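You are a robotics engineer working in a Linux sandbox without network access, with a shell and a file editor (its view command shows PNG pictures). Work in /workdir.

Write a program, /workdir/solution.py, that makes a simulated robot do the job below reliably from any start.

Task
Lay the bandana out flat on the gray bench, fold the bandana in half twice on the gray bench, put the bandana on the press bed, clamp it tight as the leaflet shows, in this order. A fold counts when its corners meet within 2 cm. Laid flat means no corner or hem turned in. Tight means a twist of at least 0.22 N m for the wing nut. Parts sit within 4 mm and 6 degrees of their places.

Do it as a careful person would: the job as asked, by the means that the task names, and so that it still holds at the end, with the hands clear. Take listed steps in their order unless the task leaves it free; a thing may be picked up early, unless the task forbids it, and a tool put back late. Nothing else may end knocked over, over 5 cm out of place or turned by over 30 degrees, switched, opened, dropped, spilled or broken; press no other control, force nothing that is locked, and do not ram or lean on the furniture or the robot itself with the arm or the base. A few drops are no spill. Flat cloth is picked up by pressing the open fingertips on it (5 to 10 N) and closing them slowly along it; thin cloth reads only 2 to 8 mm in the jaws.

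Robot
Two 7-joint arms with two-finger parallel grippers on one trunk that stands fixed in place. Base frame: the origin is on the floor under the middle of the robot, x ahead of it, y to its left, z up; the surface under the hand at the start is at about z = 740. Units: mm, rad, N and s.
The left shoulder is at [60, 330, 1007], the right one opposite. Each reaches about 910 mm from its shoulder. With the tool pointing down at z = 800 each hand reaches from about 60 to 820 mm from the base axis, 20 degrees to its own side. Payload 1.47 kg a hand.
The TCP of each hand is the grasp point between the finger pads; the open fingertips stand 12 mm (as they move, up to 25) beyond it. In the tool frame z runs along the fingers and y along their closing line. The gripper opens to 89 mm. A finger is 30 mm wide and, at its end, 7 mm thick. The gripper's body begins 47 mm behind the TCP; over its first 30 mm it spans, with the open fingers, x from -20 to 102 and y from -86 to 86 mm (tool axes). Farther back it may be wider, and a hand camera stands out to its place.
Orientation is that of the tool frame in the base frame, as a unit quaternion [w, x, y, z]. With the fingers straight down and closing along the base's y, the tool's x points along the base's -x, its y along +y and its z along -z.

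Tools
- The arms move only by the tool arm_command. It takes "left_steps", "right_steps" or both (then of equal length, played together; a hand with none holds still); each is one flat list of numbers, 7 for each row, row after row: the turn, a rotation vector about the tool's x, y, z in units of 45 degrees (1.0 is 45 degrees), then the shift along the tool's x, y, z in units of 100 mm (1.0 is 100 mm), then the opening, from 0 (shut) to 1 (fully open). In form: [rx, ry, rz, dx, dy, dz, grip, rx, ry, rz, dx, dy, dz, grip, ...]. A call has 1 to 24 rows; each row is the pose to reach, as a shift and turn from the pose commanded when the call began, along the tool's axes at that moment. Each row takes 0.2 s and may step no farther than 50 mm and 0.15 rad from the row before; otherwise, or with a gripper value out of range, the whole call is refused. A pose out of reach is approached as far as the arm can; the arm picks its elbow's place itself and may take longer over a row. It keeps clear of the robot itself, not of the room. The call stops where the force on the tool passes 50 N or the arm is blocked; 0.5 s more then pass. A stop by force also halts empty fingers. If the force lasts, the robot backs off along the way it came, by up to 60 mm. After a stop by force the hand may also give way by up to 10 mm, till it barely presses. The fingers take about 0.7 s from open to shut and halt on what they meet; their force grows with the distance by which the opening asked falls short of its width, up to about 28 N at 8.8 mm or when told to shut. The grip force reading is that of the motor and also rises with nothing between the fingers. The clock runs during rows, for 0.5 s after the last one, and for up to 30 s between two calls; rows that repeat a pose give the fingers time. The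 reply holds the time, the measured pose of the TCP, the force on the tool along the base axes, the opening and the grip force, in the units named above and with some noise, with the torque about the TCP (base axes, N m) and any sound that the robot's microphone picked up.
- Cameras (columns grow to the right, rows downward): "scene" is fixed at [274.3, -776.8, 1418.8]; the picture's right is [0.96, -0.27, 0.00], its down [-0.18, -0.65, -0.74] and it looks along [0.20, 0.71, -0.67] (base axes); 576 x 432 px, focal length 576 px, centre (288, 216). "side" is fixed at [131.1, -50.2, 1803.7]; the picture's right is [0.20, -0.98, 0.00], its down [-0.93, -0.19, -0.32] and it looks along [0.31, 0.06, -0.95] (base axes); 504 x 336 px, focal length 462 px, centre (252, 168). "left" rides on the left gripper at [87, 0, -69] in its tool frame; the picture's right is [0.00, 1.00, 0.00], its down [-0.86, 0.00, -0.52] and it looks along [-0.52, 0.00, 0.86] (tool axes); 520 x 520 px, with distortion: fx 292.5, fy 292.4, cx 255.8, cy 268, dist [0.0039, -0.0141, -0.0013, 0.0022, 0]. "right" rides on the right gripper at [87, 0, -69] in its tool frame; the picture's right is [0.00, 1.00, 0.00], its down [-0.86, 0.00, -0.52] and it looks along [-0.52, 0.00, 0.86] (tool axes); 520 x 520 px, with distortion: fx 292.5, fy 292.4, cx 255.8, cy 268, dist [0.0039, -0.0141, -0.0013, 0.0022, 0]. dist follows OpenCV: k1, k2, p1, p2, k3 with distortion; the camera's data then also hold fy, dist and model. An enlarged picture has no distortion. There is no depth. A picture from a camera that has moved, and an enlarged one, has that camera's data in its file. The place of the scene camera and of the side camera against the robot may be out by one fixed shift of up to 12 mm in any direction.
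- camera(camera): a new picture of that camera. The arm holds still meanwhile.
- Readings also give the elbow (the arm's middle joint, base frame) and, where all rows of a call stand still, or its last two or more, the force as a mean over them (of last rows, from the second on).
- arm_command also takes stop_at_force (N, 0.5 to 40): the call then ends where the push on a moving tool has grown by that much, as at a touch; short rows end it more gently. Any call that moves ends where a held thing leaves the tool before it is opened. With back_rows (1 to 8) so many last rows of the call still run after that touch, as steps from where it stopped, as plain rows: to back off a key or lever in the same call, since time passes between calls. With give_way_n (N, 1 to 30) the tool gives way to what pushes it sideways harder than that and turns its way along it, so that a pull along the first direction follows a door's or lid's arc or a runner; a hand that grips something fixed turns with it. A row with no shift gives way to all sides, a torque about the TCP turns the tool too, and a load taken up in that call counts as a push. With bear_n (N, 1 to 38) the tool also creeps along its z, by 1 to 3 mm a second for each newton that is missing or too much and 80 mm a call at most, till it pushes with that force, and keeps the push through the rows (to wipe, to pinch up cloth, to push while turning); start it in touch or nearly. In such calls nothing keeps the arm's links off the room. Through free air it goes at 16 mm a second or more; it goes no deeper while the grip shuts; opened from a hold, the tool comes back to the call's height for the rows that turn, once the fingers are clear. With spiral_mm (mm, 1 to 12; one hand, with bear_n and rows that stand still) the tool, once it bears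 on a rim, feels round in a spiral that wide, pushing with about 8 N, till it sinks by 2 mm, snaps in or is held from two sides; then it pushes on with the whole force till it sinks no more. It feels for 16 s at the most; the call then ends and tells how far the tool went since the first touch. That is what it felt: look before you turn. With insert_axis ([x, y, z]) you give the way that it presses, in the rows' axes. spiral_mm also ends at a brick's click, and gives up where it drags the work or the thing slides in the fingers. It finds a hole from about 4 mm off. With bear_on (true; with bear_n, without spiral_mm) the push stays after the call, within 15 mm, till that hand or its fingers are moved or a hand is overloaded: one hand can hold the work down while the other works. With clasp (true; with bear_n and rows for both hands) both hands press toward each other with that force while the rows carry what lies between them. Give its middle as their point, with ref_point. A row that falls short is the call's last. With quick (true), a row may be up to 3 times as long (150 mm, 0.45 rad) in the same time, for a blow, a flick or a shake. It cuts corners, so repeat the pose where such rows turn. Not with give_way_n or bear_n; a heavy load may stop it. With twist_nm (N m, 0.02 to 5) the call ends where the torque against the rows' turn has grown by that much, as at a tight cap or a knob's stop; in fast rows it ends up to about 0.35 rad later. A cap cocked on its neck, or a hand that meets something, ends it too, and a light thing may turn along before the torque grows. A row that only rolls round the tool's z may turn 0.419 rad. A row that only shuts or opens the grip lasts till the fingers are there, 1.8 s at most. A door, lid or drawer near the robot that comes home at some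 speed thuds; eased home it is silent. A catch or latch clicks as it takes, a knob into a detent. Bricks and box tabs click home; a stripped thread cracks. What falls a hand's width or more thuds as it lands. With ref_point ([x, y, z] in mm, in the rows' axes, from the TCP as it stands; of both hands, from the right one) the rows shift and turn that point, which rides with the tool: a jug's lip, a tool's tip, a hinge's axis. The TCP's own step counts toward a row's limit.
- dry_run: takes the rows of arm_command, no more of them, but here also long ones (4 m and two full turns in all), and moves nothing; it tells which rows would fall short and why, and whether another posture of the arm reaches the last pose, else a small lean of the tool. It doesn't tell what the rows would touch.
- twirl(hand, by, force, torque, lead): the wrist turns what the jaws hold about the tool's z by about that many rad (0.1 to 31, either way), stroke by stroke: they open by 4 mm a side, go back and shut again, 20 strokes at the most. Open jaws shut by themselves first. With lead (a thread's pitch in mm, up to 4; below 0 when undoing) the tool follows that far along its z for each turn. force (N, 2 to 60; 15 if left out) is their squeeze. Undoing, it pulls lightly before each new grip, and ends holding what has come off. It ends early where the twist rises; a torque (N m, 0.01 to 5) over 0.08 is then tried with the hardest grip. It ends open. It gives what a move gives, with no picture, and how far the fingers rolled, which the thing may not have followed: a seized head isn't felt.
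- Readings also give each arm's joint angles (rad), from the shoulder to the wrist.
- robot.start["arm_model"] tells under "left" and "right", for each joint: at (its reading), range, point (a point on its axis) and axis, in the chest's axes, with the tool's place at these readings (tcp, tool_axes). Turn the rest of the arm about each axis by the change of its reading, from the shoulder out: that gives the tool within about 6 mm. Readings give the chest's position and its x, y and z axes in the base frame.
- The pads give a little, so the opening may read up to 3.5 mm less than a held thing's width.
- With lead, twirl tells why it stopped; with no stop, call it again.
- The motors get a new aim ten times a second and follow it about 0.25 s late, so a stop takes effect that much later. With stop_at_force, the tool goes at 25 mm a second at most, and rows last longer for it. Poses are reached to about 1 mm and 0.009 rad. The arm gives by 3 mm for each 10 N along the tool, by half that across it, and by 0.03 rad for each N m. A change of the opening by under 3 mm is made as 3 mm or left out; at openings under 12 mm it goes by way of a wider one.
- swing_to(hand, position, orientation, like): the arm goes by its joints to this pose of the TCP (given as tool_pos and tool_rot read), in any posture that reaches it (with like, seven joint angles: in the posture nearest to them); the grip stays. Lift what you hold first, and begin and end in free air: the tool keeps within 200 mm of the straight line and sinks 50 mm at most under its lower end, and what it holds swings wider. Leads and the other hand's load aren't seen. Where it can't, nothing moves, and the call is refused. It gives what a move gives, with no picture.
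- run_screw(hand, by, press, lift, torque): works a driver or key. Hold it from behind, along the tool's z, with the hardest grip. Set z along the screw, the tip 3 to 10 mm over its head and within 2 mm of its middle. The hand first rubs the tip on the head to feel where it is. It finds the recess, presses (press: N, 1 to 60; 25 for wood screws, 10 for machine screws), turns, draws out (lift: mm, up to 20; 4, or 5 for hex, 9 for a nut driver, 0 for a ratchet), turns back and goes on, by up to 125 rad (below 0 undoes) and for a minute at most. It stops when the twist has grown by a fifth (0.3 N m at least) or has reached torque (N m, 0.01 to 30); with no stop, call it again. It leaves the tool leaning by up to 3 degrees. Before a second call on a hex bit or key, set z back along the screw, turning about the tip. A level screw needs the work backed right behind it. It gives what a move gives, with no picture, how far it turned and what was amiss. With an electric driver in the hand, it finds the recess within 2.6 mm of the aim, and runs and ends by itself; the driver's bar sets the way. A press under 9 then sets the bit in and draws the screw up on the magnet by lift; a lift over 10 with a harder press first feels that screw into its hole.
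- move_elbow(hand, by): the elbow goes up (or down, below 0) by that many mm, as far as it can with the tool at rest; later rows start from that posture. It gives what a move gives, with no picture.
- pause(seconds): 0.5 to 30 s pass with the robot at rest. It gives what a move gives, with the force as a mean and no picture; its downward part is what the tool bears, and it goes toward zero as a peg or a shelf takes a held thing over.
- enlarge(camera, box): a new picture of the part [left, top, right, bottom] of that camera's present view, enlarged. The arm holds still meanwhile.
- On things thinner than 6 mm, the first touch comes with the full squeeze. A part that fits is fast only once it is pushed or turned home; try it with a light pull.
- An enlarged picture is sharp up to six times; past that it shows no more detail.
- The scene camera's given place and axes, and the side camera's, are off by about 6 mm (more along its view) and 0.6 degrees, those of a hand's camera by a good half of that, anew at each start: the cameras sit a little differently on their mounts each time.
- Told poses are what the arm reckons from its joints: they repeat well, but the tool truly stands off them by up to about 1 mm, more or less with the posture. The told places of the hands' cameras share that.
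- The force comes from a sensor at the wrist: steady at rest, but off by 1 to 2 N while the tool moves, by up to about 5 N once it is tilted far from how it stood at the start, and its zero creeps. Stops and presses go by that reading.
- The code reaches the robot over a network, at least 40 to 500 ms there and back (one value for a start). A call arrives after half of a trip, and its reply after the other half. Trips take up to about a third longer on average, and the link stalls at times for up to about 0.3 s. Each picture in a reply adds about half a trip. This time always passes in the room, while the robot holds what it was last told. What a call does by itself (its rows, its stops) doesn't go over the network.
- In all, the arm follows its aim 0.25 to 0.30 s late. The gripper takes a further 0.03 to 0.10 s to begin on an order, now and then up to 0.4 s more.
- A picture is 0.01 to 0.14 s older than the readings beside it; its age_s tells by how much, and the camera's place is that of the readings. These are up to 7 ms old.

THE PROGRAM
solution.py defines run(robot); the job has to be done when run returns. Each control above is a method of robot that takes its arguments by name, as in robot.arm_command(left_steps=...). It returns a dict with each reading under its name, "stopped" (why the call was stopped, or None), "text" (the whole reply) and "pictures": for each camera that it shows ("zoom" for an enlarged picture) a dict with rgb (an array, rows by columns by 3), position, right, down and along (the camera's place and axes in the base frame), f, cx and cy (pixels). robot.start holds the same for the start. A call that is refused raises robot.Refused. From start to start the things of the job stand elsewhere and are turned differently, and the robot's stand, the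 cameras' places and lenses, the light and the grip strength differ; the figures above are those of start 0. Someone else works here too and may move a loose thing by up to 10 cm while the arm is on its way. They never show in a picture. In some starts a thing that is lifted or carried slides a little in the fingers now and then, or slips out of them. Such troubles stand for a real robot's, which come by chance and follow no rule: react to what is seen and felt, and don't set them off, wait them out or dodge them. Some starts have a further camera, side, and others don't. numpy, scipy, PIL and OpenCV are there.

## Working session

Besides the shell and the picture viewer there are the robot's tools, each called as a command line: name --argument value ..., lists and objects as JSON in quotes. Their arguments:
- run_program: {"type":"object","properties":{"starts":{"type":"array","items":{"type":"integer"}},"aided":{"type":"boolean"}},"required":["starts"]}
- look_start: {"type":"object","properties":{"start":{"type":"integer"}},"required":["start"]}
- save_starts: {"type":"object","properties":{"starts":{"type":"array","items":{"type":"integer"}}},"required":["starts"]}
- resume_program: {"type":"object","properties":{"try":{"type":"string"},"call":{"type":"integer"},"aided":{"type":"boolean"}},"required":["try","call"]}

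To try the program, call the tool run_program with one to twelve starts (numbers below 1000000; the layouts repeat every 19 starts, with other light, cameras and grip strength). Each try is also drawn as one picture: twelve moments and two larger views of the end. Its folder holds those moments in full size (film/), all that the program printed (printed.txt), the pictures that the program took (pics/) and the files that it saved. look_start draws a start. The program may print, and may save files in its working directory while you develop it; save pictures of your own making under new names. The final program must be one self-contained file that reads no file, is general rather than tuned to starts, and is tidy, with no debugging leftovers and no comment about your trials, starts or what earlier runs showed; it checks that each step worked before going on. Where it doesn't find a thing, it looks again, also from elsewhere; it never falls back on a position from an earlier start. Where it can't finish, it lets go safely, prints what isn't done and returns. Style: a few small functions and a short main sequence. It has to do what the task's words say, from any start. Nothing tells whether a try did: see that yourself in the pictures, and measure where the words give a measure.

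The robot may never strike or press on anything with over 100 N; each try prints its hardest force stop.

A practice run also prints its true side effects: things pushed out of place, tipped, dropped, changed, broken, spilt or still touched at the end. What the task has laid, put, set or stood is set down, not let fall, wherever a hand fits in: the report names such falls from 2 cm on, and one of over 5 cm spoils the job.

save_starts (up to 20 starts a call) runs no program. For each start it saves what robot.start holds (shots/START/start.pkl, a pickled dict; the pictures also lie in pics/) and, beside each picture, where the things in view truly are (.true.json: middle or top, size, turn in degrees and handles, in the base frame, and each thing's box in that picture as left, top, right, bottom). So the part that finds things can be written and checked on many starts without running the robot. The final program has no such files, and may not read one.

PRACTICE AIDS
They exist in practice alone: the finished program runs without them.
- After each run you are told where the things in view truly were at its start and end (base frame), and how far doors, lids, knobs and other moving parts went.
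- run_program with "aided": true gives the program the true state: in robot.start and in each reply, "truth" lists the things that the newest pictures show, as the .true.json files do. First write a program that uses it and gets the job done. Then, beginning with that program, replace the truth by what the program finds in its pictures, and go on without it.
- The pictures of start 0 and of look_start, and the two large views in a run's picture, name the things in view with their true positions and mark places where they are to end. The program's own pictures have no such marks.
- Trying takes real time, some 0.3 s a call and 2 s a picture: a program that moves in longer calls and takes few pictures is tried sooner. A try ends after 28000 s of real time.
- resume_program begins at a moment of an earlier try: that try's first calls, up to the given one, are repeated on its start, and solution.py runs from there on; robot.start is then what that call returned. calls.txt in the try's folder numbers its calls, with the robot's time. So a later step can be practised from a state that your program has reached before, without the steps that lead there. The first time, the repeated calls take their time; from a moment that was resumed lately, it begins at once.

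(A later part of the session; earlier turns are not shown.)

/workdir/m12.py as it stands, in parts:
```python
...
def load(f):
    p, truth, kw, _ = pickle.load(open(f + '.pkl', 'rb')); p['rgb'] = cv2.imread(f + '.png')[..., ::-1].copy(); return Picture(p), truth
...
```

View /workdir/v/a.png

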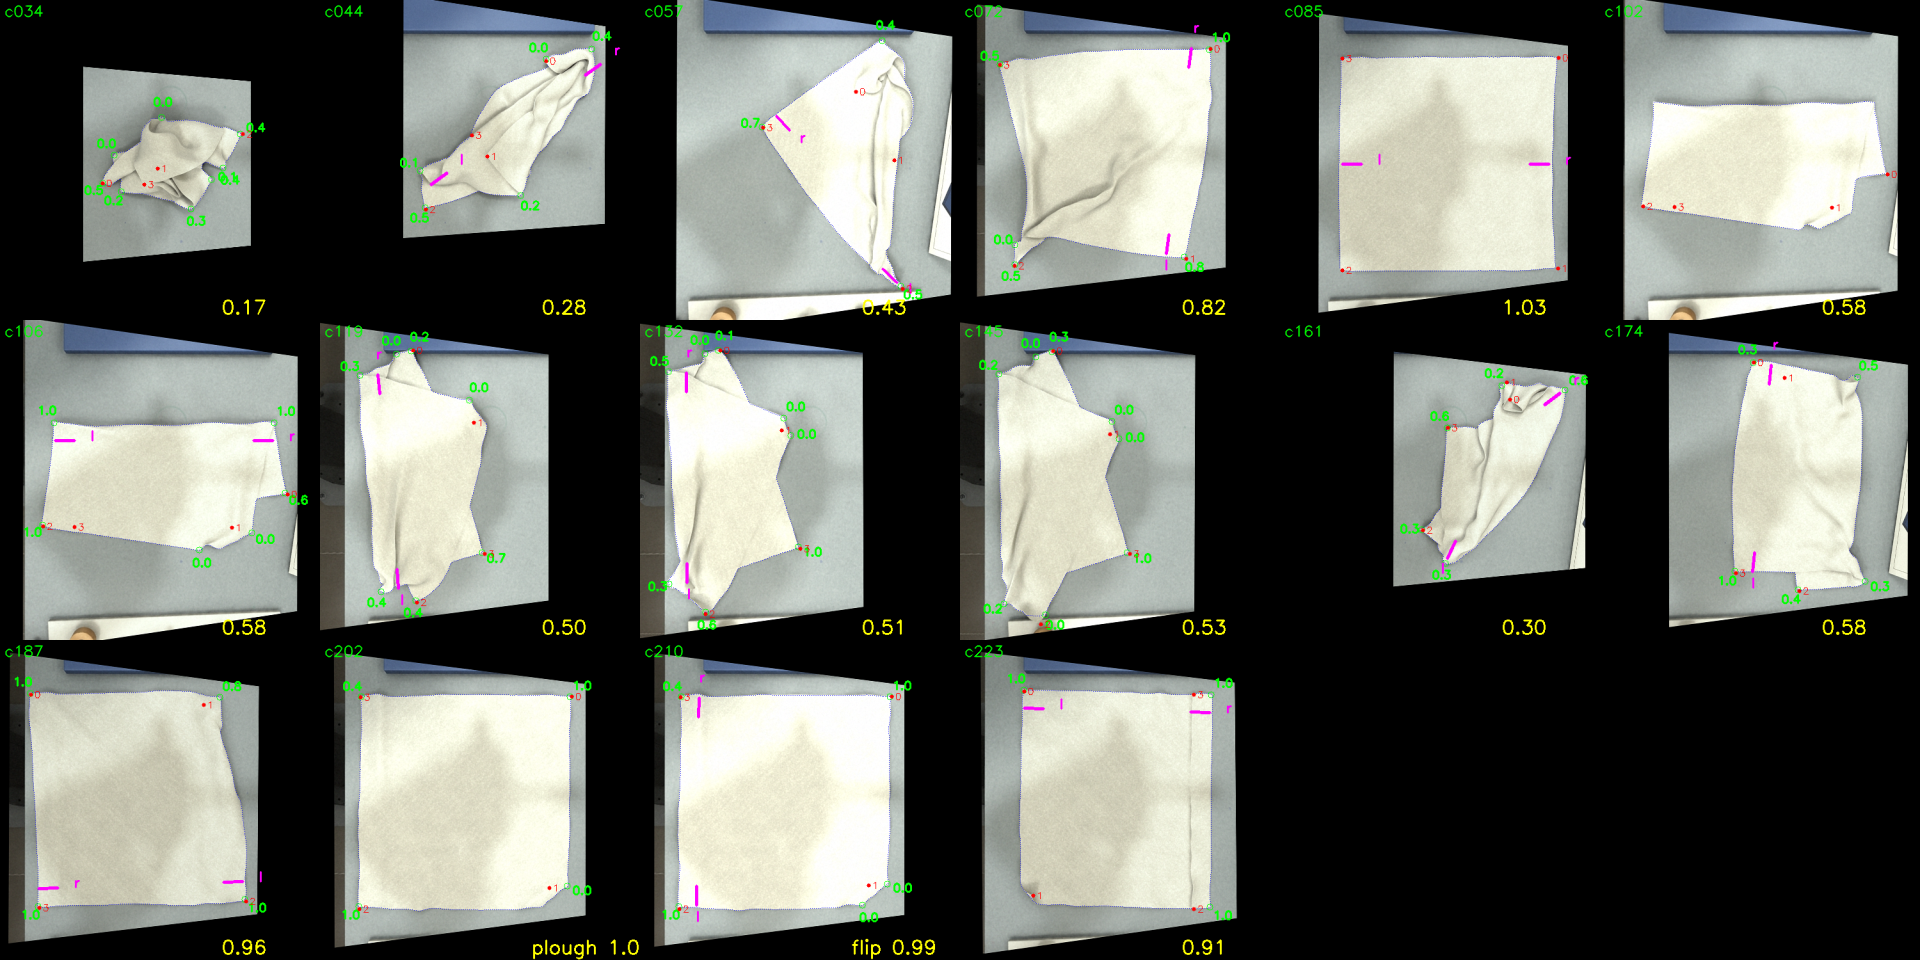

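```bash
cd /workdir; sed -n 117,136p runs/034_start2/log.txt | cut -c1-330; echo; grep -h PINCH runs/03[0-4]_*/log.txt | awk '{print $2}' | sort | uniq -c; grep -B3 -A3 "PINCH 1" runs/034_start*/log.txt | cut -c1-300 | head -80
```

```text
85 pic l
SHEET box 341 336 area 1.025 short [4. 3. 0. 1.] sides [336. 332. 334. 333.] skew 4 wave 5
CORNERS look [[652, -36, 741], [651, 293, 741], [315, 296, 741], [316, -34, 743]] d01 329 d23 330 d03 336 d12 336 max 473 top 748 open 0.98 [481 131 741]
86 arm_c 200.2 608s  l[327.7, 129.2, 783.5] F[0.0, -0.3, 0.0] T0.01 w48.4 q[-0.1 -0.7  0.7] e1302 r[621.1, 128.5, 783.8] F[0.3, 0.5, -0.2] T0.0 w47.6 q[1.1 0.6 0.9] e1089 
87 arm_c 201.8 613s {'stop_at_force': 8} l[329.2, 130.0, 765.6] F[0.1, 0.1, 0.2] T0.0 w48.4 q[ 0.  -0.7  0.6] e1299 r[621.2, 129.1, 766.9] F[-0.3, 0.0, 0.2] T0.0 w47.6 q[1.2 0.6 0.9] e1067 
88 arm_c 210.4 654s {'bear_n': 6} l[330.9, 128.9, 765.9] F[0.9, 0.1, 4.7] T0.01 w2.0 q[ 0.  -0.6  0.6] e1298 r[622.7, 128.7, 766.6] F[-0.1, -1.1, 5.5] T0.01 w0.0 q[1.2 0.6 0.9] e1067 
PINCH 0 [(48, 2.0), (48, 0.0)]
89 arm_c 211.8 663s  r[612.9, 129.5, 775.9] F[-0.1, -0.1, 0.1] T0.0 w58.0 q[1.2 0.6 0.9] e1081 
90 arm_c 212.9 668s {'stop_at_force': 8} r[615.3, 129.4, 767.2] F[0.4, 0.2, 0.1] T0.0 w58.0 q[1.2 0.6 0.9] e1076 
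91 arm_c 220.7 707s {'bear_n': 7} r[617.3, 130.1, 766.5] F[-0.4, -0.4, 6.3] T0.0 w0.0 q[1.2 0.6 0.9] e1075 
PINCH 1 [(58, 0.0)]
92 arm_c 222.1 714s  r[607.4, 127.8, 776.2] F[0.3, 0.0, 0.2] T0.01 w68.0 q[1.1 0.6 0.9] e1087 
93 arm_c 223.1 720s {'stop_at_force': 8} r[610.2, 129.6, 765.8] F[0.1, 0.5, -0.1] T0.0 w68.0 q[1.2 0.6 0.9] e1069 
94 arm_c 227.8 741s {'bear_n': 8} r[611.9, 130.6, 766.9] F[-0.6, -1.1, 7.6] T0.02 w8.4 q[1.2 0.5 0.9] e1068 
PINCH 2 [(68, 8.4)]
95 arm_c 230.2 752s  l[329.5, 130.2, 952.4] F[0.1, -0.1, -0.2] T0.01 w2.0 q[-0.5 -0.5  0.9] e1286 r[609.9, 128.6, 948.3] F[-0.1, 0.2, -0.1] T0.01 w8.0 q[0.9 0.6 0.9] e1148 
96 arm_c 232.2 761s  l[320.8, 274.3, 949.6] F[0.1, -0.2, -0.3] T0.01 w2.0 q[-0.9 -0.6  0.7] e1225 r[606.4, 265.0, 948.0] F[-0.3, 0.3, -0.1] T0.0 w8.0 q[1.  0.6 1. ] e1121 
held {'left': 2.0, 'right': 8.0}
97 pic l
CORNERS hang [[663, 278, 832], [610, 256, 741], [285, 288, 781], [334, 277, 775]] d01 108 d23 51 d03 334 d12 329 max 382 top 946 open 0.09 [471 277 855]

     56 0
     10 1
      4 2
      1 3
runs/034_start1/log.txt-77 arm_c 190.6 558s  l[339.2, 154.9, 778.0] F[0.1, 0.1, -0.7] T0.0 w54.2 q[-0.   0.1  2.5] e1302 r[432.2, -92.0, 777.2] F[0.1, 0.1, -0.1] T-0.01 w53.8 q[ 0.3 -0.2  1.7] e1276 
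runs/034_start1/log.txt-78 arm_c 191.7 561s {'stop_at_force': 8} l[340.8, 154.2, 766.5] F[0.2, 0.0, -0.7] T0.0 w54.2 q[0.  0.1 2.5] e1299 r[433.7, -91.3, 766.1] F[0.0, -0.2, -0.2] T0.0 w53.8 q[ 0.3 -0.2  1.7] e1273 
runs/034_start1/log.txt-79 arm_c 195.5 581s {'bear_n': 7} l[342.3, 153.0, 766.0] F[0.3, -0.9, 5.7] T0.0 w2.0 q[0.  0.1 2.5] e1300 r[434.2, -91.0, 765.7] F[-0.1, -1.0, 7.6] T-0.02 w2.0 q[ 0.3 -0.2  1.7] e1273 
runs/034_start1/log.txt:PINCH 1 [(54, 2.0), (54, 2.0)]
runs/034_start1/log.txt-gaps [146, 146, 146, 146] {'left': 270, 'right': -270} [-1  0]
runs/034_start1/log.txt-80 arm_c 198.8 603s  l[489.5, 203.2, 1126.9] F[-0.1, -0.2, -0.6] T0.01 w2.0 q[-0.1 -0.   1.9] e1302 r[489.3, -53.6, 1126.2] F[0.6, 0.0, -0.1] T0.01 w2.0 q[ 0.1 -0.2  2.1] e1289 
runs/034_start1/log.txt-81 arm_c 200.0 610s {'stop_at_force': 1.5} l[489.4, 209.7, 1126.5] F[0.1, -1.1, -0.4] T0.01 w2.0 q[-0.1 -0.   1.9] e1304 r[489.4, -59.7, 1127.0] F[0.3, 1.0, 0.2] T0.0 w2.0 q[ 0.1 -0.2  2.1] e1291 stopped in row 1 (right hand): the force on the tool changed by as much as was a
--
runs/034_start11/log.txt-45 arm_c 110.1 259s  l[492.3, -17.8, 778.5] F[-0.3, 0.2, 0.2] T0.01 w54.4 q[0.5 0.1 0. ] e1231 
runs/034_start11/log.txt-46 arm_c 111.3 265s {'stop_at_force': 8} l[493.8, -18.9, 765.4] F[-0.5, 0.1, 0.1] T0.01 w54.4 q[0.6 0.1 0. ] e1225 
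runs/034_start11/log.txt-47 arm_c 119.3 295s {'bear_n': 7} l[494.6, -20.7, 766.0] F[-1.8, -0.7, 7.3] T0.0 w7.6 q[0.6 0.1 0. ] e1226 
runs/034_start11/log.txt:PINCH 1 [(54, 7.6)]
runs/034_start11/log.txt-gaps [-3, -3, -3, -3] {'left': 90, 'right': -270} [-1  0]
runs/034_start11/log.txt-48 arm_c 120.8 304s  l[499.4, -7.3, 846.4] F[-0.4, -0.2, -0.1] T0.01 w0.0 q[ 0.4  0.1 -0.1] e1252 r[626.4, -132.2, 846.5] F[0.0, -0.1, -0.3] T0.0 w2.2 q[0.6 0.4 1.3] e1223 stopped in row 4 (left hand): the held thing left the tool; the commanded pose is now the measured one
runs/034_start11/log.txt-49 arm_c 137.5 358s {'stop_at_force': 1.5} l[569.4, 240.4, 1130.4] F[-0.4, -0.1, 0.2] T0.01 w0.0 q[ 0.2  0.  -1.4] e1286 r[569.3, -188.4, 1130.0] F[-0.2, 0.0, -0.5] T0.01 w2.2 q[0.2 0.3 1.9] e1281 
--
runs/034_start2/log.txt-89 arm_c 211.8 663s  r[612.9, 129.5, 775.9] F[-0.1, -0.1, 0.1] T0.0 w58.0 q[1.2 0.6 0.9] e1081 
runs/034_start2/log.txt-90 arm_c 212.9 668s {'stop_at_force': 8} r[615.3, 129.4, 767.2] F[0.4, 0.2, 0.1] T0.0 w58.0 q[1.2 0.6 0.9] e1076 
runs/034_start2/log.txt-91 arm_c 220.7 707s {'bear_n': 7} r[617.3, 130.1, 766.5] F[-0.4, -0.4, 6.3] T0.0 w0.0 q[1.2 0.6 0.9] e1075 
runs/034_start2/log.txt:PINCH 1 [(58, 0.0)]
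runs/034_start2/log.txt-92 arm_c 222.1 714s  r[607.4, 127.8, 776.2] F[0.3, 0.0, 0.2] T0.01 w68.0 q[1.1 0.6 0.9] e1087 
runs/034_start2/log.txt-93 arm_c 223.1 720s {'stop_at_force': 8} r[610.2, 129.6, 765.8] F[0.1, 0.5, -0.1] T0.0 w68.0 q[1.2 0.6 0.9] e1069 
runs/034_start2/log.txt-94 arm_c 227.8 741s {'bear_n': 8} r[611.9, 130.6, 766.9] F[-0.6, -1.1, 7.6] T0.02 w8.4 q[1.2 0.5 0.9] e1068 
--
runs/034_start2/log.txt-149 arm_c 360.4 1492s  l[348.1, -42.9, 787.9] F[0.3, -0.3, -0.3] T0.01 w54.0 q[0.3 0.2 2. ] e1270 
runs/034_start2/log.txt-150 arm_c 361.9 1499s {'stop_at_force': 8} l[351.4, -43.8, 777.9] F[-0.3, 0.7, 1.7] T0.01 w54.5 q[0.3 0.2 2.1] e1267 stopped in row 1 (left hand): the force on the tool changed by as much as was asked; the commanded pose now lies on the row's line, as far along as the tool go
runs/034_start2/log.txt-151 arm_c 364.5 1515s {'bear_n': 7} l[351.4, -44.5, 771.2] F[0.7, 0.1, -0.3] T0.01 w0.0 q[0.4 0.2 2.1] e1264 
runs/034_start2/log.txt:PINCH 1 [(54, 0.0)]
runs/034_start2/log.txt-152 arm_c 365.9 1519s  l[349.3, -35.6, 786.4] F[0.5, 0.0, -0.2] T0.01 w64.4 q[0.3 0.2 2. ] e1271 
runs/034_start2/log.txt-153 arm_c 367.3 1524s {'stop_at_force': 8} l[348.8, -35.8, 765.6] F[-0.1, -0.2, -0.4] T0.01 w64.4 q[0.3 0.2 2. ] e1264 
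runs/034_start2/log.txt-154 arm_c 375.3 1567s {'bear_n': 8} l[350.7, -37.9, 766.2] F[0.4, 1.0, 6.9] T0.0 w3.2 q[0.4 0.2 2. ] e1264 
--
runs/034_start4/log.txt-92 arm_c 229.5 708s  l[279.2, 17.2, 777.8] F[-0.8, -1.1, 0.1] T0.0 w54.1 q[0.1 0.1 1. ] e1293 
runs/034_start4/log.txt-93 arm_c 230.6 714s {'stop_at_force': 8} l[281.8, 16.4, 766.5] F[-0.8, -1.2, 0.1] T0.0 w54.1 q[0.1 0.1 1. ] e1289 
runs/034_start4/log.txt-94 arm_c 233.8 734s {'bear_n': 7} l[283.0, 15.4, 767.2] F[-0.7, 0.2, 6.1] T0.0 w12.7 q[0.1 0.1 1. ] e1290 
runs/034_start4/log.txt:PINCH 1 [(54, 12.7)]
runs/034_start4/log.txt-gaps [111, 111, 111, 111] {'left': 90, 'right': -270} [-1  0]
runs/034_start4/log.txt-95 arm_c 235.2 746s  l[289.9, 34.6, 842.3] F[-0.6, -0.9, -0.1] T0.0 w12.7 q[-0.1  0.1  0.8] e1303 r[575.5, 0.1, 841.7] F[0.6, 0.2, 0.0] T0.0 w0.0 q[0.6 0.2 0.8] e1215 stopped in row 4 (right hand): the held thing left the tool; the commanded pose is now the measured one
runs/034_start4/log.txt-96 arm_c 253.2 816s {'stop_at_force': 1.5} l[489.0, 289.9, 1129.7] F[-0.7, -0.9, 0.0] T-0.01 w8.8 q[-0.2 -0.5 -1.4] e1303 r[489.5, -140.8, 1129.9] F[0.5, 0.6, 0.0] T0.0 w0.0 q[-0.   0.1  2. ] e1299 
--
runs/034_start4/log.txt-137 arm_c 359.5 1321s  r[523.5, 220.6, 778.7] F[0.3, 0.3, 0.0] T0.0 w54.1 q[1.2 0.7 1.1] e1078 
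runs/034_start4/log.txt-138 arm_c 360.6 1326s {'stop_at_force': 8} r[524.6, 220.5, 766.2] F[0.3, 0.5, -0.1] T0.0 w54.1 q[1.2 0.7 1.1] e1069 
runs/034_start4/log.txt-139 arm_c 364.1 1342s {'bear_n': 7} r[525.7, 220.9, 765.8] F[0.2, -0.4, 5.6] T0.01 w0.0 q[1.2 0.7 1.1] e1067 
runs/034_start4/log.txt:PINCH 1 [(54, 0.0)]
runs/034_start4/log.txt-140 arm_c 365.5 1349s  r[520.4, 216.7, 776.6] F[0.4, 0.5, 0.0] T-0.01 w64.5 q[1.2 0.7 1.1] e1071 
runs/034_start4/log.txt-141 arm_c 366.6 1354s {'stop_at_force': 8} r[520.1, 216.6, 765.7] F[0.4, 0.1, 0.0] T0.01 w64.5 q[1.2 0.7 1.1] e1068 
runs/034_start4/log.txt-142 arm_c 374.4 1395s {'bear_n': 8} r[521.7, 217.2, 765.9] F[-0.3, -1.2, 8.1] T0.01 w0.5 q[1.2 0.7 1. ] e1067 
--
runs/034_start4/log.txt-222 arm_c 604.1 2235s  l[512.7, 179.3, 777.5] F[-1.0, -0.6, -0.3] T0.01 w54.3 q[0.3 0.  1.8] e1266 r[474.6, -98.7, 792.0] F[0.4, -0.2, -0.1] T0.02 w54.3 q[ 0.3 -0.4  2. ] e1269 
runs/034_start4/log.txt-223 arm_c 605.8 2239s {'stop_at_force': 8} l[512.7, 178.9, 765.9] F[-1.0, -0.7, 0.0] T-0.01 w54.3 q[0.4 0.  1.8] e1262 r[475.0, -99.1, 766.0] F[0.6, 0.0, 0.0] T0.02 w54.3 q[ 0.4 -0.4  2. ] e1259 
runs/034_start4/log.txt-224 arm_c 609.5 2255s {'bear_n': 7} l[514.2, 177.9, 766.2] F[-1.9, -0.8, 6.4] T-0.01 w2.1 q[0.4 0.  1.8] e1262 r[476.7, -98.2, 765.8] F[-0.2, -0.1, 6.7] T0.01 w2.1 q[ 0.4 -0.4  2. ] e1259 
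runs/034_start4/log.txt:PINCH 1 [(54, 2.1), (54, 2.1)]
runs/034_start4/log.txt-gaps [165, 165, 165, 165] {'left': 270, 'right': -270} [1 0]
runs/034_start4/log.txt-225 arm_c 612.7 2271s  l[369.4, 211.3, 1126.4] F[-1.3, -0.5, -0.5] T-0.01 w2.1 q[-0.5  0.1  1.9] e1291 r[370.9, -61.4, 1127.6] F[0.7, -0.1, -0.2] T-0.02 w2.1 q[-0.2 -0.4  2.4] e1304 
runs/034_start4/log.txt-226 arm_c 614.3 2279s {'stop_at_force': 1.5} l[369.9, 227.6, 1126.9] F[-1.2, -0.7, -0.3] T-0.01 w2.1 q[-0.5  0.1  1.9] e1291 r[371.2, -77.6, 1127.4] F[0.5, -0.2, 0.1] T-0.01 w2.1 q[-0.2 -0.4  2.3] e1302 stopped in row 1 (left hand): the force on the tool changed by as much as
--
runs/034_start5/log.txt-48 arm_c 117.0 293s  l[410.3, 203.2, 777.9] F[0.1, -0.1, -0.3] T-0.01 w54.0 q[0.1 0.2 1.7] e1295 
runs/034_start5/log.txt-49 arm_c 118.3 299s {'stop_at_force': 8} l[411.7, 202.8, 765.8] F[0.0, -0.5, -0.2] T0.0 w54.0 q[0.1 0.2 1.7] e1291 
runs/034_start5/log.txt-50 arm_c 122.3 325s {'bear_n': 7} l[414.3, 201.5, 767.4] F[0.9, 0.2, 6.7] T-0.01 w10.0 q[0.1 0.2 1.7] e1291 
runs/034_start5/log.txt:PINCH 1 [(54, 10.0)]
runs/034_start5/log.txt-gaps [130, 130, 130, 130] {'left': 270, 'right': -270} [1 0]
runs/034_start5/log.txt-51 arm_c 126.0 351s  l[369.0, 245.5, 1127.0] F[-0.2, -0.3, -0.8] T-0.04 w3.2 q[-0.5  0.2  1.8] e1288 r[370.3, 8.0, 1126.8] F[-0.2, 0.4, 0.4] T0.0 w3.2 q[-0.   0.2  2.4] e1302 
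runs/034_start5/log.txt-52 arm_c 127.5 357s {'stop_at_force': 1.5} l[369.3, 254.6, 1126.6] F[0.0, -0.7, -0.4] T-0.02 w3.2 q[-0.5  0.1  1.7] e1287 r[370.3, -1.0, 1126.4] F[0.1, 0.6, -0.1] T-0.01 w3.2 q[-0.1  0.2  2.4] e1302 stopped in row 1 (left hand): the force on the tool changed by as much as was
--
runs/034_start9/log.txt-36 arm_c 85.4 170s  l[472.9, 131.3, 779.7] F[-0.3, -0.2, -0.1] T0.0 w54.4 q[0.3 0.1 0. ] e1273 
runs/034_start9/log.txt-37 arm_c 86.6 174s {'stop_at_force': 8} l[474.0, 130.4, 766.6] F[-0.3, 0.2, 0.2] T0.0 w54.4 q[0.3 0.1 0. ] e1268 
runs/034_start9/log.txt-38 arm_c 89.8 188s {'bear_n': 7} l[475.4, 129.8, 768.7] F[-0.8, -1.2, 7.1] T0.02 w11.5 q[0.3 0.1 0. ] e1269 
runs/034_start9/log.txt:PINCH 1 [(54, 11.5)]
runs/034_start9/log.txt-39 arm_c 92.9 207s  l[314.7, 238.5, 1201.4] F[-0.1, -0.4, -0.3] T0.0 w11.1 q[-0.6  0.  -0.4] e1282 
runs/034_start9/log.txt-40 arm_c 95.4 219s {'quick': True} l[315.3, 241.5, 1206.6] F[-0.5, -0.1, -0.7] T0.01 w11.1 q[-0.6  0.  -0.5] e1282 
runs/034_start9/log.txt-41 arm_c 100.2 244s  l[566.6, 1.4, 772.7] F[-0.6, 0.2, 0.7] T0.0 w11.1 q[ 0.7  0.1 -0.1] e1199 
--
runs/034_start9/log.txt-75 arm_c 206.2 587s  l[339.7, -31.4, 779.3] F[-0.3, -0.2, -0.2] T0.0 w54.4 q[0.4 0.8 1.3] e1259 r[590.9, -23.9, 777.1] F[-0.4, -0.2, -0.3] T0.01 w54.0 q[ 0.7 -0.   0.5] e1193 
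runs/034_start9/log.txt-76 arm_c 207.6 593s {'stop_at_force': 8} l[339.5, -33.0, 773.0] F[-0.2, -0.3, 1.0] T0.01 w54.4 q[0.4 0.8 1.3] e1256 r[591.1, -22.9, 770.6] F[-0.6, -0.1, -0.7] T0.01 w54.0 q[ 0.7 -0.   0.5] e1191 stopped in row 1 (left hand): the force on the tool changed by as much as was ask
runs/034_start9/log.txt-77 arm_c 216.1 640s {'bear_n': 7} l[340.4, -33.2, 767.4] F[-0.1, 0.7, 6.9] T0.01 w0.0 q[0.5 0.8 1.4] e1253 r[593.2, -22.1, 767.1] F[-1.4, -1.4, 7.9] T0.01 w2.7 q[ 0.7 -0.   0.5] e1190 
runs/034_start9/log.txt:PINCH 1 [(54, 0.0), (54, 2.7)]
runs/034_start9/log.txt-78 arm_c 217.7 650s  l[343.2, -27.7, 778.6] F[-0.8, -0.3, 0.2] T-0.01 w63.6 q[0.4 0.8 1.3] e1259 
runs/034_start9/log.txt-79 arm_c 219.2 658s {'stop_at_force': 8} l[344.8, -29.2, 771.0] F[-0.1, -0.7, 0.6] T0.01 w63.6 q[0.4 0.8 1.3] e1255 stopped in row 1 (left hand): the force on the tool changed by as much as was asked; the commanded pose now lies on the row's line, as far along as the tool got
runs/034_start9/log.txt-80 arm_c 227.5 709s {'bear_n': 8} l[345.4, -29.5, 767.8] F[0.4, -0.2, 6.7] T0.01 w2.1 q[0.4 0.8 1.3] e1255 
```

```bash
cd /workdir; grep -H "CORNERS fold2" runs/*/log.txt | sed 's/CORNERS fold2//; s/\/log.txt//' | awk '{print $1, $(NF-16), $(NF-15), $(NF-14), $(NF-13),$(NF-12),$(NF-11),$(NF-10),$(NF-9),$(NF-8),$(NF-7),$(NF-6)}'
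```

```text
runs/034_start0: d01 43 d23 10 d03 9 d12 47 max 47 top
runs/034_start1: d01 34 d23 13 d03 22 d12 9 max 34 top
runs/034_start11: d01 19 d23 36 d03 26 d12 22 max 43 top
```

```bash
cd /workdir; for s in 0 1 11; do ls -v runs/034_start$s/c*.png | tail -3; done; for s in 0 1 11; do grep -B1 -E "CORNERS (hang|shut|bitten|towed|bed|fold)" runs/034_start$s/log.txt | grep pic | tr '\n' ' '; echo; done; cat mont.py
```

```text
runs/034_start0/c081.png
runs/034_start0/c097.png
runs/034_start0/c109.png
runs/034_start1/c100.png
runs/034_start1/c116.png
runs/034_start1/c129.png
runs/034_start11/c113.png
runs/034_start11/c129.png
runs/034_start11/c142.png
76 pic l 89 pic l 92 pic l 103 pic r 105 pic r 109 pic r 
95 pic l 108 pic l 111 pic l 123 pic r 125 pic r 129 pic r 
108 pic l 121 pic l 124 pic l 136 pic r 138 pic r 142 pic r 
import sys,glob,cv2,numpy as np,os
# usage: mont.py out cols size files...
out,cols,size=sys.argv[1],int(sys.argv[2]),int(sys.argv[3])
ims=[]
for f in sys.argv[4:]:
    im=cv2.imread(f)
    if im is None: continue
    k=size/max(im.shape[:2]); im=cv2.resize(im,None,fx=k,fy=k,interpolation=cv2.INTER_AREA if k<1 else cv2.INTER_CUBIC)
    cv2.putText(im,os.path.basename(f)[:-4],(4,16),0,0.5,(0,255,0),1,cv2.LINE_AA); ims.append(im)
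H=max(i.shape[0] for i in ims); W=max(i.shape[1] for i in ims)
rows=(len(ims)+cols-1)//cols
c=np.zeros((rows*H,cols*W,3),np.uint8)
for k,im in enumerate(ims): c[k//cols*H:k//cols*H+im.shape[0],k%cols*W:k%cols*W+im.shape[1]]=im
cv2.imwrite(out,c)
```

```bash
cd /workdir; r=runs/034_start; python3 mont.py v/a.png 6 330 ${r}0/p089.png ${r}0/p092.png ${r}0/c097.png ${r}0/p103.png ${r}0/p105.png ${r}0/c109.png ${r}1/p108.png ${r}1/p111.png ${r}1/c116.png ${r}1/p123.png ${r}1/p125.png ${r}1/c129.png ${r}11/p121.png ${r}11/p124.png ${r}11/c129.png ${r}11/p136.png ${r}11/p138.png ${r}11/c142.png; cat m12.py; grep -h "CORNERS" runs/0[12]*/log.txt | awk '{print $2}' | sort | uniq -c
```

```text
import pickle, glob, sys, re, numpy as np
exec(open('src/a_base.py').read())
def load(f):
    p, truth, kw, _ = pickle.load(open(f + '.pkl', 'rb')); p['rgb'] = cv2.imread(f + '.png')[..., ::-1].copy(); return Picture(p), truth
rows = []
for f in sys.argv[1:]:
    pic, truth = load('runs/' + f); t = [t for t in truth if t['name'] == 'bandana'][0]; ims = []
    for k, c in enumerate(t['own_corners']):
        plan = Plan(pic, c[:2], 50, 741, 2.2); g = plan.rgb; g = (g - np.percentile(g, 2)) / (np.percentile(g, 99.5) - np.percentile(g, 2))
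        im = np.ascontiguousarray((g.clip(0, 1) ** 1.5 * 255).astype(np.uint8)); cv2.circle(im, (110, 110), 3, (255, 0, 0), -1)
        cv2.putText(im, '%s %d z%d' % (f[9:], k, c[2]), (4, 14), 0, 0.45, (0, 255, 0), 1); ims.append(im)
    rows.append(np.hstack(ims))
rows += [rows[0] * 0] * (len(rows) % 2)
cv2.imwrite('v/a.png', np.vstack([np.hstack(rows[i:i + 2]) for i in range(0, len(rows), 2)])[..., ::-1])
      9 after
     10 before
      4 cone
      2 down
      9 hang
      4 shut
      1 z100
      1 z140
      1 z60
```

View /workdir/v/a.png

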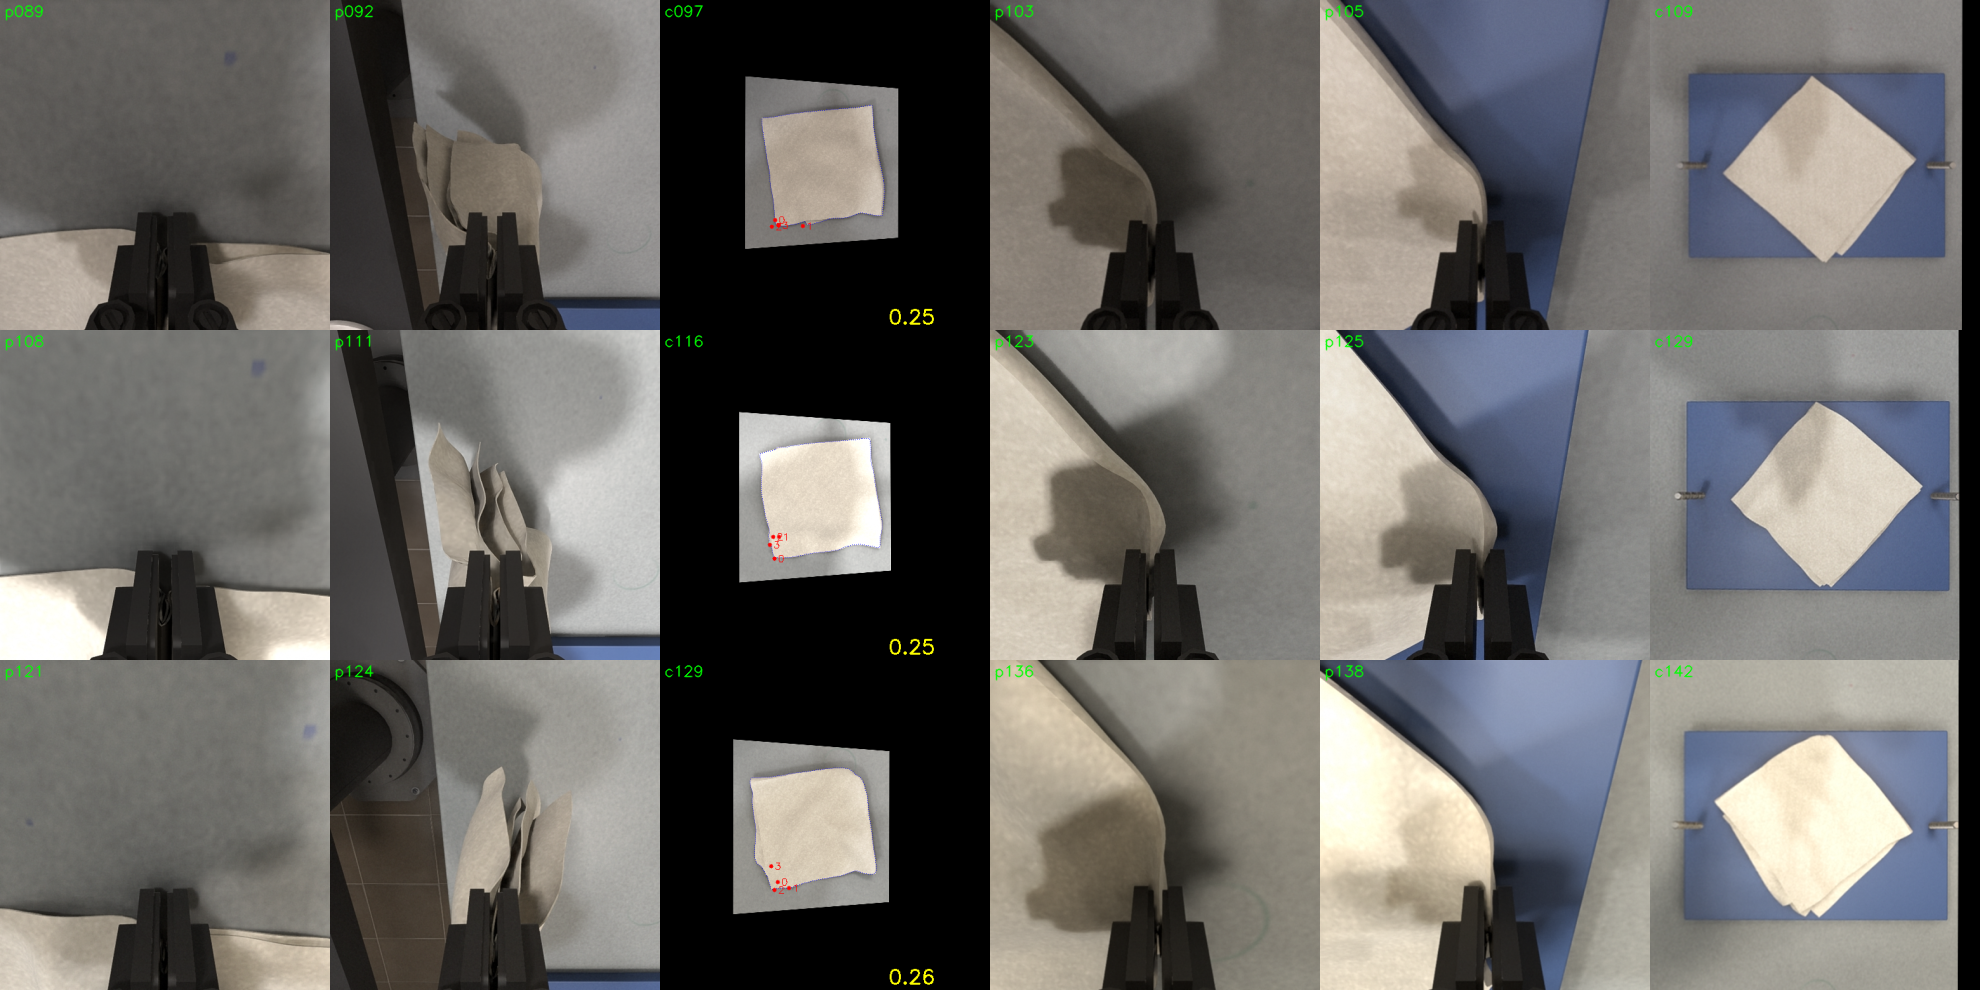

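```bash
cd /workdir; ls v | head -30; ls shots/0 shots/0/pics; python3 - <<'E'
import json
d=json.load(open('shots/0/pics/000_scene.true.json'))
ts=d if isinstance(d,list) else d.get('things',d)
for t in ts:
    if any(k in t['name'] for k in ('band','bed','press','leaf','bench')): print(t)
E
```

```text
a.png
b.png
shots/0:
pics
start.pkl

shots/0/pics:
000_left.json
000_left.png
000_left.true.json
000_right.json
000_right.png
000_right.true.json
000_scene.json
000_scene.png
000_scene.true.json
000_side.json
000_side.png
000_side.true.json
{'name': 'bandana', 'centre': [508.0, 29.0, 767.0], 'corners': [[457.0, -38.0, 747.0], [565.0, -64.0, 741.0], [570.0, 66.0, 784.0], [420.0, 99.0, 741.0]], 'top_z': 814.0, 'own_corners': [[420.0, 99.0, 741.0], [506.0, 31.0, 741.0], [565.0, -64.0, 741.0], [513.0, 75.0, 779.0]], 'lies_open': 0.17, 'box': [241, 144, 343, 208]}
{'name': 'gray bench', 'top': [618.0, -10.0, 740.0], 'size': [1370.0, 810.0], 'yaw': -90.0}
{'name': 'press bed', 'top': [433.0, -335.0, 756.0], 'size': [220.0, 230.0], 'yaw': -90.0}
{'name': 'pressure puck', 'centre': [319.0, 211.0, 757.0], 'size': [38.0, 38.0, 18.0], 'yaw': -85.0, 'tilt': 0, 'foot_top_z': [748.0, 766.0], 'box': [170, 127, 190, 145]}
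{'name': 'press parts board', 'centre': [434.0, 317.0, 750.0], 'size': [250.0, 360.0, 20.0], 'yaw': -85.0, 'tilt': 0, 'foot_top_z': [740.0, 760.0], 'box': [135, 67, 324, 156]}
{'name': 'shibori press', 'centre': [433.0, -335.0, 782.0], 'size': [230.0, 320.0, 85.0], 'yaw': -90.0, 'tilt': 0, 'foot_top_z': [740.0, 825.0], 'box': [187, 262, 458, 432]}
{'name': 'press leaflet', 'centre': [770.0, -76.0, 873.0], 'size': [420.0, 193.0, 265.0], 'yaw': -75.0, 'tilt': 0, 'foot_top_z': [740.0, 1005.0], 'box': [340, 6, 576, 289]}
```

View /workdir/start0/pics/000_scene.png

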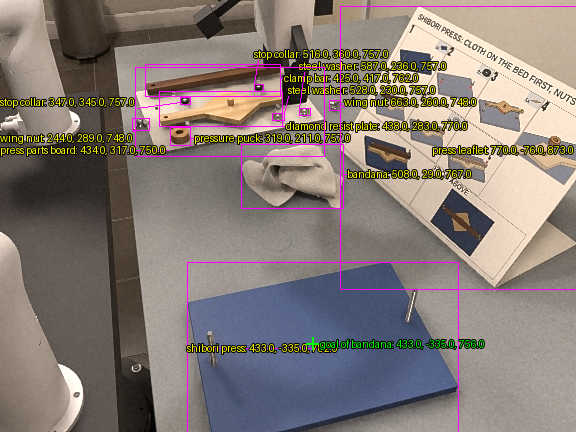

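```bash
cd /workdir; for s in 16 14 8; do echo == $s; grep -E "RECOVER|TROUBLE|NOT SIT|STOPPED|NUT|FELT|passed 50|over 50|Trace" runs/034_start$s/log.txt | cut -c1-190; grep -E "stopped" runs/034_start$s/log.txt | grep -vE "as much as was asked|torque|twist" | cut -c1-260; done
```

```text
== 16
FELT plate 791.0 789.60004999995
FELT puck 793.60004999995 792.20004999995
RECOVER a hand was stopped on its way left [415.1 340.6 785.8 183.2  -0.2  -0.3   0. ] 0.0
FELT bar 808.70004999995 808.4000499998999
FELT bar 808.4000499998999 808.4000999989
RECOVER the nut is not in the hand left [415.   41.  756.9 149.7   0.1   0.    0. ] 0.0
NUT touch [ 293.  -234.5  824.6  -40.3    0.2   -0.2    0. ] 1.1098999699910337 [-0.8 -0.1 -0.2]
NUT first [ 292.5 -236.1  818.5 -290.5   -0.5   -0.3    0. ] [-1.8 -5.6  4.8] [-0.1  0.   0. ] None
NUT touch [ 572.3 -234.5  819.3  -40.1    0.3    0.1    0. ] 0.8999499612860973 [-0.2  0.   0. ]
NUT first [ 572.4 -234.9  818.3 -290.2   -0.1   -0.3    0. ] [-1.7 -0.1  4.2] [0.  0.1 0. ] None
STOPPED 1 [ 572.8 -234.8  812.3 -193.3    0.2   -0.1    0. ] [ 0.   0.  -0.1] [0.07, 0.02, -0.05] 15.7 stopped in row 16 (right hand): the torque grew by the amount asked; the commanded pose
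STOPPED 0 [ 292.  -233.9  812.7 -204.     0.    -0.2    0. ] [-0.7  0.4 -0.1] [-0.04, -0.01, -0.01] 15.7 stopped in row 16 (right hand): the torque grew by the amount asked; the commanded po
TROUBLE a nut is not on its stud
TROUBLE a nut is not on its stud
STOPPED 0 [ 573.1 -234.6  812.6 -201.7    0.     0.4    0. ] [-0.5 -0.9  0.1] [-0.07, -0.04, -0.03] 15.7 stopped in row 6 (right hand): the torque grew by the amount asked; the commanded pos
STOPPED 0 [ 292.3 -234.5  813.9 -210.4    0.1   -0.2    0. ] [ 0.1  0.1 -0.2] [0.0, -0.06, -0.01] 15.7 stopped in row 6 (right hand): the torque grew by the amount asked; the commanded pose 
80 arm_c 191.5 388s {'stop_at_force': 10} r[292.8, -234.5, 782.1] F[0.1, 0.1, 0.3] T0.01 w21.6 q[-0.4  0.6 -1.5] e1295 stops so far: 1, the hardest at 50 N | stopped in row 17 (right hand): the force on the tool passed its limit at 50 N (the readings are from 
179 arm_c 415.2 733s  l[415.0, 340.4, 810.8] F[-0.1, 0.4, 0.0] T0.0 w0.0 q[-0.1 -0.   0. ] e1302 stops so far: 1, the hardest at 50 N | stopped in row 8 (left hand): the held thing left the tool; the commanded pose is now the measured one
RECOVER a hand was stopped on its way left [415.1 340.6 785.8 183.2  -0.2  -0.3   0. ] 0.0
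310 arm_c 704.7 1271s  l[415.0, 41.0, 781.9] F[-0.1, 0.2, 0.5] T-0.01 w0.0 q[ 0.3 -0.1  0.1] e1274 stops so far: 1, the hardest at 50 N | stopped in row 2 (left hand): the held thing left the tool; the commanded pose is now the measured one
328 arm_c 758.0 1371s {'stop_at_force': 3.0} l[403.5, 24.4, 764.8] F[0.0, 0.2, 0.1] T0.0 w15.7 q[ 0.4  0.5 -0.4] e1263 stops so far: 2, the hardest at 50 N | stopped in row 8 (left hand): the force on the tool passed its limit at 50 N (the readings are from af
== 14
RECOVER a hand was stopped on its way left [379.4  61.8 790.1 180.2  -0.2   0.    0. ] 0.0
FELT plate 791.0 789.7001999984001
FELT puck 793.7001999984001 792.5001999984
FELT bar 809.0001999984 808.4002499984999
FELT bar 808.4002499984999 808.4000999989
RECOVER a hand was stopped on its way left [449.6 -67.  754.8 127.9   0.3   0.3   0. ] 0.0
RECOVER the nut is not in the hand right [ 454.2  -58.3  741.1 -150.1    0.     0.     0. ] 0.0
NUT touch [ 343.9 -334.4  824.8  -39.8   -0.2   -0.1    0. ] 1.1700000000000728 [-0.4  0.8  0.1]
NUT first [ 342.9 -335.4  818.6 -290.2   -0.3    0.2    0. ] [-3.5 -1.7  3.9] [-0.1  0.1  0. ] None
NUT touch [ 622.8 -334.4  819.4  -40.2    0.2   -0.2    0. ] 1.190699323753961 [0.2 0.8 0. ]
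NUT first [ 623.1 -335.   818.3 -290.    -0.2   -0.     0. ] [-1.9 -1.2  3.9] [-0.1  0.1  0. ] None
STOPPED 1 [ 623.2 -334.3  812.4 -185.     0.1   -0.1    0. ] [-0.5  0.5 -0.4] [-0.09, 0.02, -0.07] 16.0 stopped in row 15 (right hand): the torque grew by the amount asked; the commanded pos
STOPPED 0 [ 343.5 -335.1  812.4 -197.6    0.    -0.1    0. ] [ 0.6  0.  -0.1] [0.03, -0.02, -0.05] 15.5 stopped in row 16 (right hand): the torque grew by the amount asked; the commanded pos
STOPPED 0 [ 624.4 -335.2  813.6 -209.4   -0.3    0.2    0. ] [ 1.7 -0.9  0. ] [-0.06, 0.02, -0.05] 15.5 stopped in row 7 (right hand): the torque grew by the amount asked; the commanded pose
STOPPED 0 [ 342.6 -334.6  812.8 -204.5    0.1    0.1    0. ] [0.3 0.9 0.2] [-0.04, 0.04, -0.06] 15.5 stopped in row 6 (right hand): the torque grew by the amount asked; the commanded pose is
91 arm_c 212.9 419s  l[379.3, 61.8, 815.1] F[-0.2, 0.1, 0.5] T0.0 w0.0 q[0.1 0.  0.7] e1295 stopped in row 11 (left hand): the held thing left the tool; the commanded pose is now the measured one
RECOVER a hand was stopped on its way left [379.4  61.8 790.1 180.2  -0.2   0.    0. ] 0.0
276 arm_c 629.4 1125s  l[449.8, -67.0, 779.8] F[0.1, -0.3, 0.4] T-0.01 w0.0 q[0.6 0.6 0.2] e1217 stopped in row 13 (left hand): the held thing left the tool; the commanded pose is now the measured one
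RECOVER a hand was stopped on its way left [449.6 -67.  754.8 127.9   0.3   0.3   0. ] 0.0
== 8
FELT plate 791.0 789.8
FELT puck 793.8 792.4000499998999
FELT bar 808.9000499998999 808.5000499998999
FELT bar 808.5000499998999 808.5002499985
NUT touch [ 393.3 -135.3  819.3  -39.9   -0.1   -0.3    0. ] 0.9700000000000273 [-1.4 -0.8 -0.3]
NUT first [ 393.  -134.8  818.  -290.     0.3   -0.     0. ] [-1.4 -1.6  2.3] [0.1 0.  0. ] None
NUT touch [ 673.4 -134.9  824.6  -40.    -0.     0.1    0. ] 0.8305999631205623 [-0.5 -0.5 -0.4]
NUT first [ 672.8 -135.8  818.4 -290.2    0.1   -0.1    0. ] [-6.  -1.4  3.6] [0.1 0.1 0. ] None
STOPPED 8 [ 673.3 -135.8  810.6 -271.5    0.1    0.2   48. ] [ 0.  -0.4 -0.7] [0.06, -0.03, -0.06] 15.5 stopped in row 10 (right hand): the torque grew by the amount asked; the commanded pos
STOPPED 2 [ 673.  -135.6  812.5 -182.9    0.1   -0.1    0. ] [-0.7 -0.6 -0.6] [0.1, -0.08, -0.07] 15.5 stopped in row 15 (right hand): the torque grew by the amount asked; the commanded pose
STOPPED 0 [ 392.8 -135.   812.3 -194.     0.4   -0.1    0. ] [-0.4 -0.2 -0.5] [0.12, -0.05, -0.04] 15.5 stopped in row 15 (right hand): the torque grew by the amount asked; the commanded pos
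STOPPED 0 [ 673.3 -135.7  813.3 -192.5   -0.2   -0.     0. ] [-0.6 -0.7 -0.4] [0.06, -0.06, -0.03] 15.5 stopped in row 6 (right hand): the torque grew by the amount asked; the commanded pose
STOPPED 0 [ 393.1 -135.3  813.1 -198.9    0.     0.     0. ] [-0.3 -0.3 -0.6] [0.17, -0.13, -0.04] 15.5 stopped in row 6 (right hand): the torque grew by the amount asked; the commanded pose
```

```bash
cd /workdir; s=13; grep -nE "RECOVER|TROUBLE|NOT SIT|STOPPED|NUT|FELT|Trace|Missing|Error|PICK left nut|TILE nut|CLOSER left nut|CHECK" runs/034_start$s/log.txt | cut -c1-150 | tail -70; tail -5 runs/034_start$s/log.txt | cut -c1-200
```

```text
27:CHECK 0.87
56:CHECK 0.61
76:CHECK 0.87
86:RECOVER a hand was stopped on its way left [483.6 218.7 790.1 180.1   0.2   0.1   0. ] 0.0
92:CHECK 0.96
136:CHECK 0.89
195:FELT plate 791.0 789.7004499955001
208:CHECK 0.85
237:FELT puck 793.7004499955001 792.3001999992
249:CHECK 0.88
284:FELT bar 808.8001999992 808.3
296:CHECK 0.92
333:CHECK 0.75
368:FELT bar 808.3 808.3002499987499
372:TILE nut [-130.  650.] 0.47 [364. 460.] 180
374:CHECK 0.42
377:CLOSER left nut 0.47 [362.7 460.7] off 1.5 168 1 0.955
381:PICK left nut floor 748.3 [364.4 461.  755.5 179.9  -0.2   0.1   0. ] 14.8 [-2.2 -2.2 14.1]
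384:RECOVER a hand was stopped on its way left [424.6 179.7 763.2 243.2  -0.2  -0.3   0. ] 0.0
388:TILE nut [-109.4  464.8] 0.74 [407.1 227.3] 216
390:CHECK 0.72
393:CLOSER left nut 0.69 [405.4 226.9] off 1.7 216 0 1.005
397:PICK left nut floor 748.5 [405.3 226.9 749.7 135.   -0.   -0.    0. ] 20.8 [-0.2  0.4 -0.2]
400:RECOVER a hand was stopped on its way left [442.5  82.8 764.9 177.4   0.1  -0.1   0. ] 0.0
404:TILE nut [-91.8 367.9] 0.51 [431.  117.3] 258
406:CHECK 0.49
409:CLOSER left nut 0.57 [428.6 117.6] off 2.4 258 0 0.955
413:PICK left nut floor 740.4 [428.7 117.6 741.4 225.   -0.1  -0.    0. ] 33.5 [-0.5  0.2 -0.2]
420:CLOSER left nut 0.49 [467. -24.] off 3.2 294 0 0.955
424:PICK left nut floor 740.5 [473.6 -35.4 749.6 114.1  -0.5  -0.5   0. ] 18.0 [-0.4 -0.7 10.6]
444:NUT touch [ 394.2 -285.   825.4  -40.    -0.1   -0.     0. ] 1.350450130988179 [-0.8  0.6  0.4]
446:NUT first [ 393.  -285.6  818.8 -290.2   -0.1    0.1    0. ] [-5.6 -0.4  4.9] [-0.1 -0.   0. ] None
461:TILE nut [230. 650.] 0.49 [827.8 394.4] 54
463:CHECK 0.48
466:CLOSER left nut 0.57 [827.4 395.7] off 1.4 54 0 0.955
470:Traceback (most recent call last):
           ~~~~~~~~~~~~^^
Refused: row 1 steps farther than a row can; nothing moved
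```

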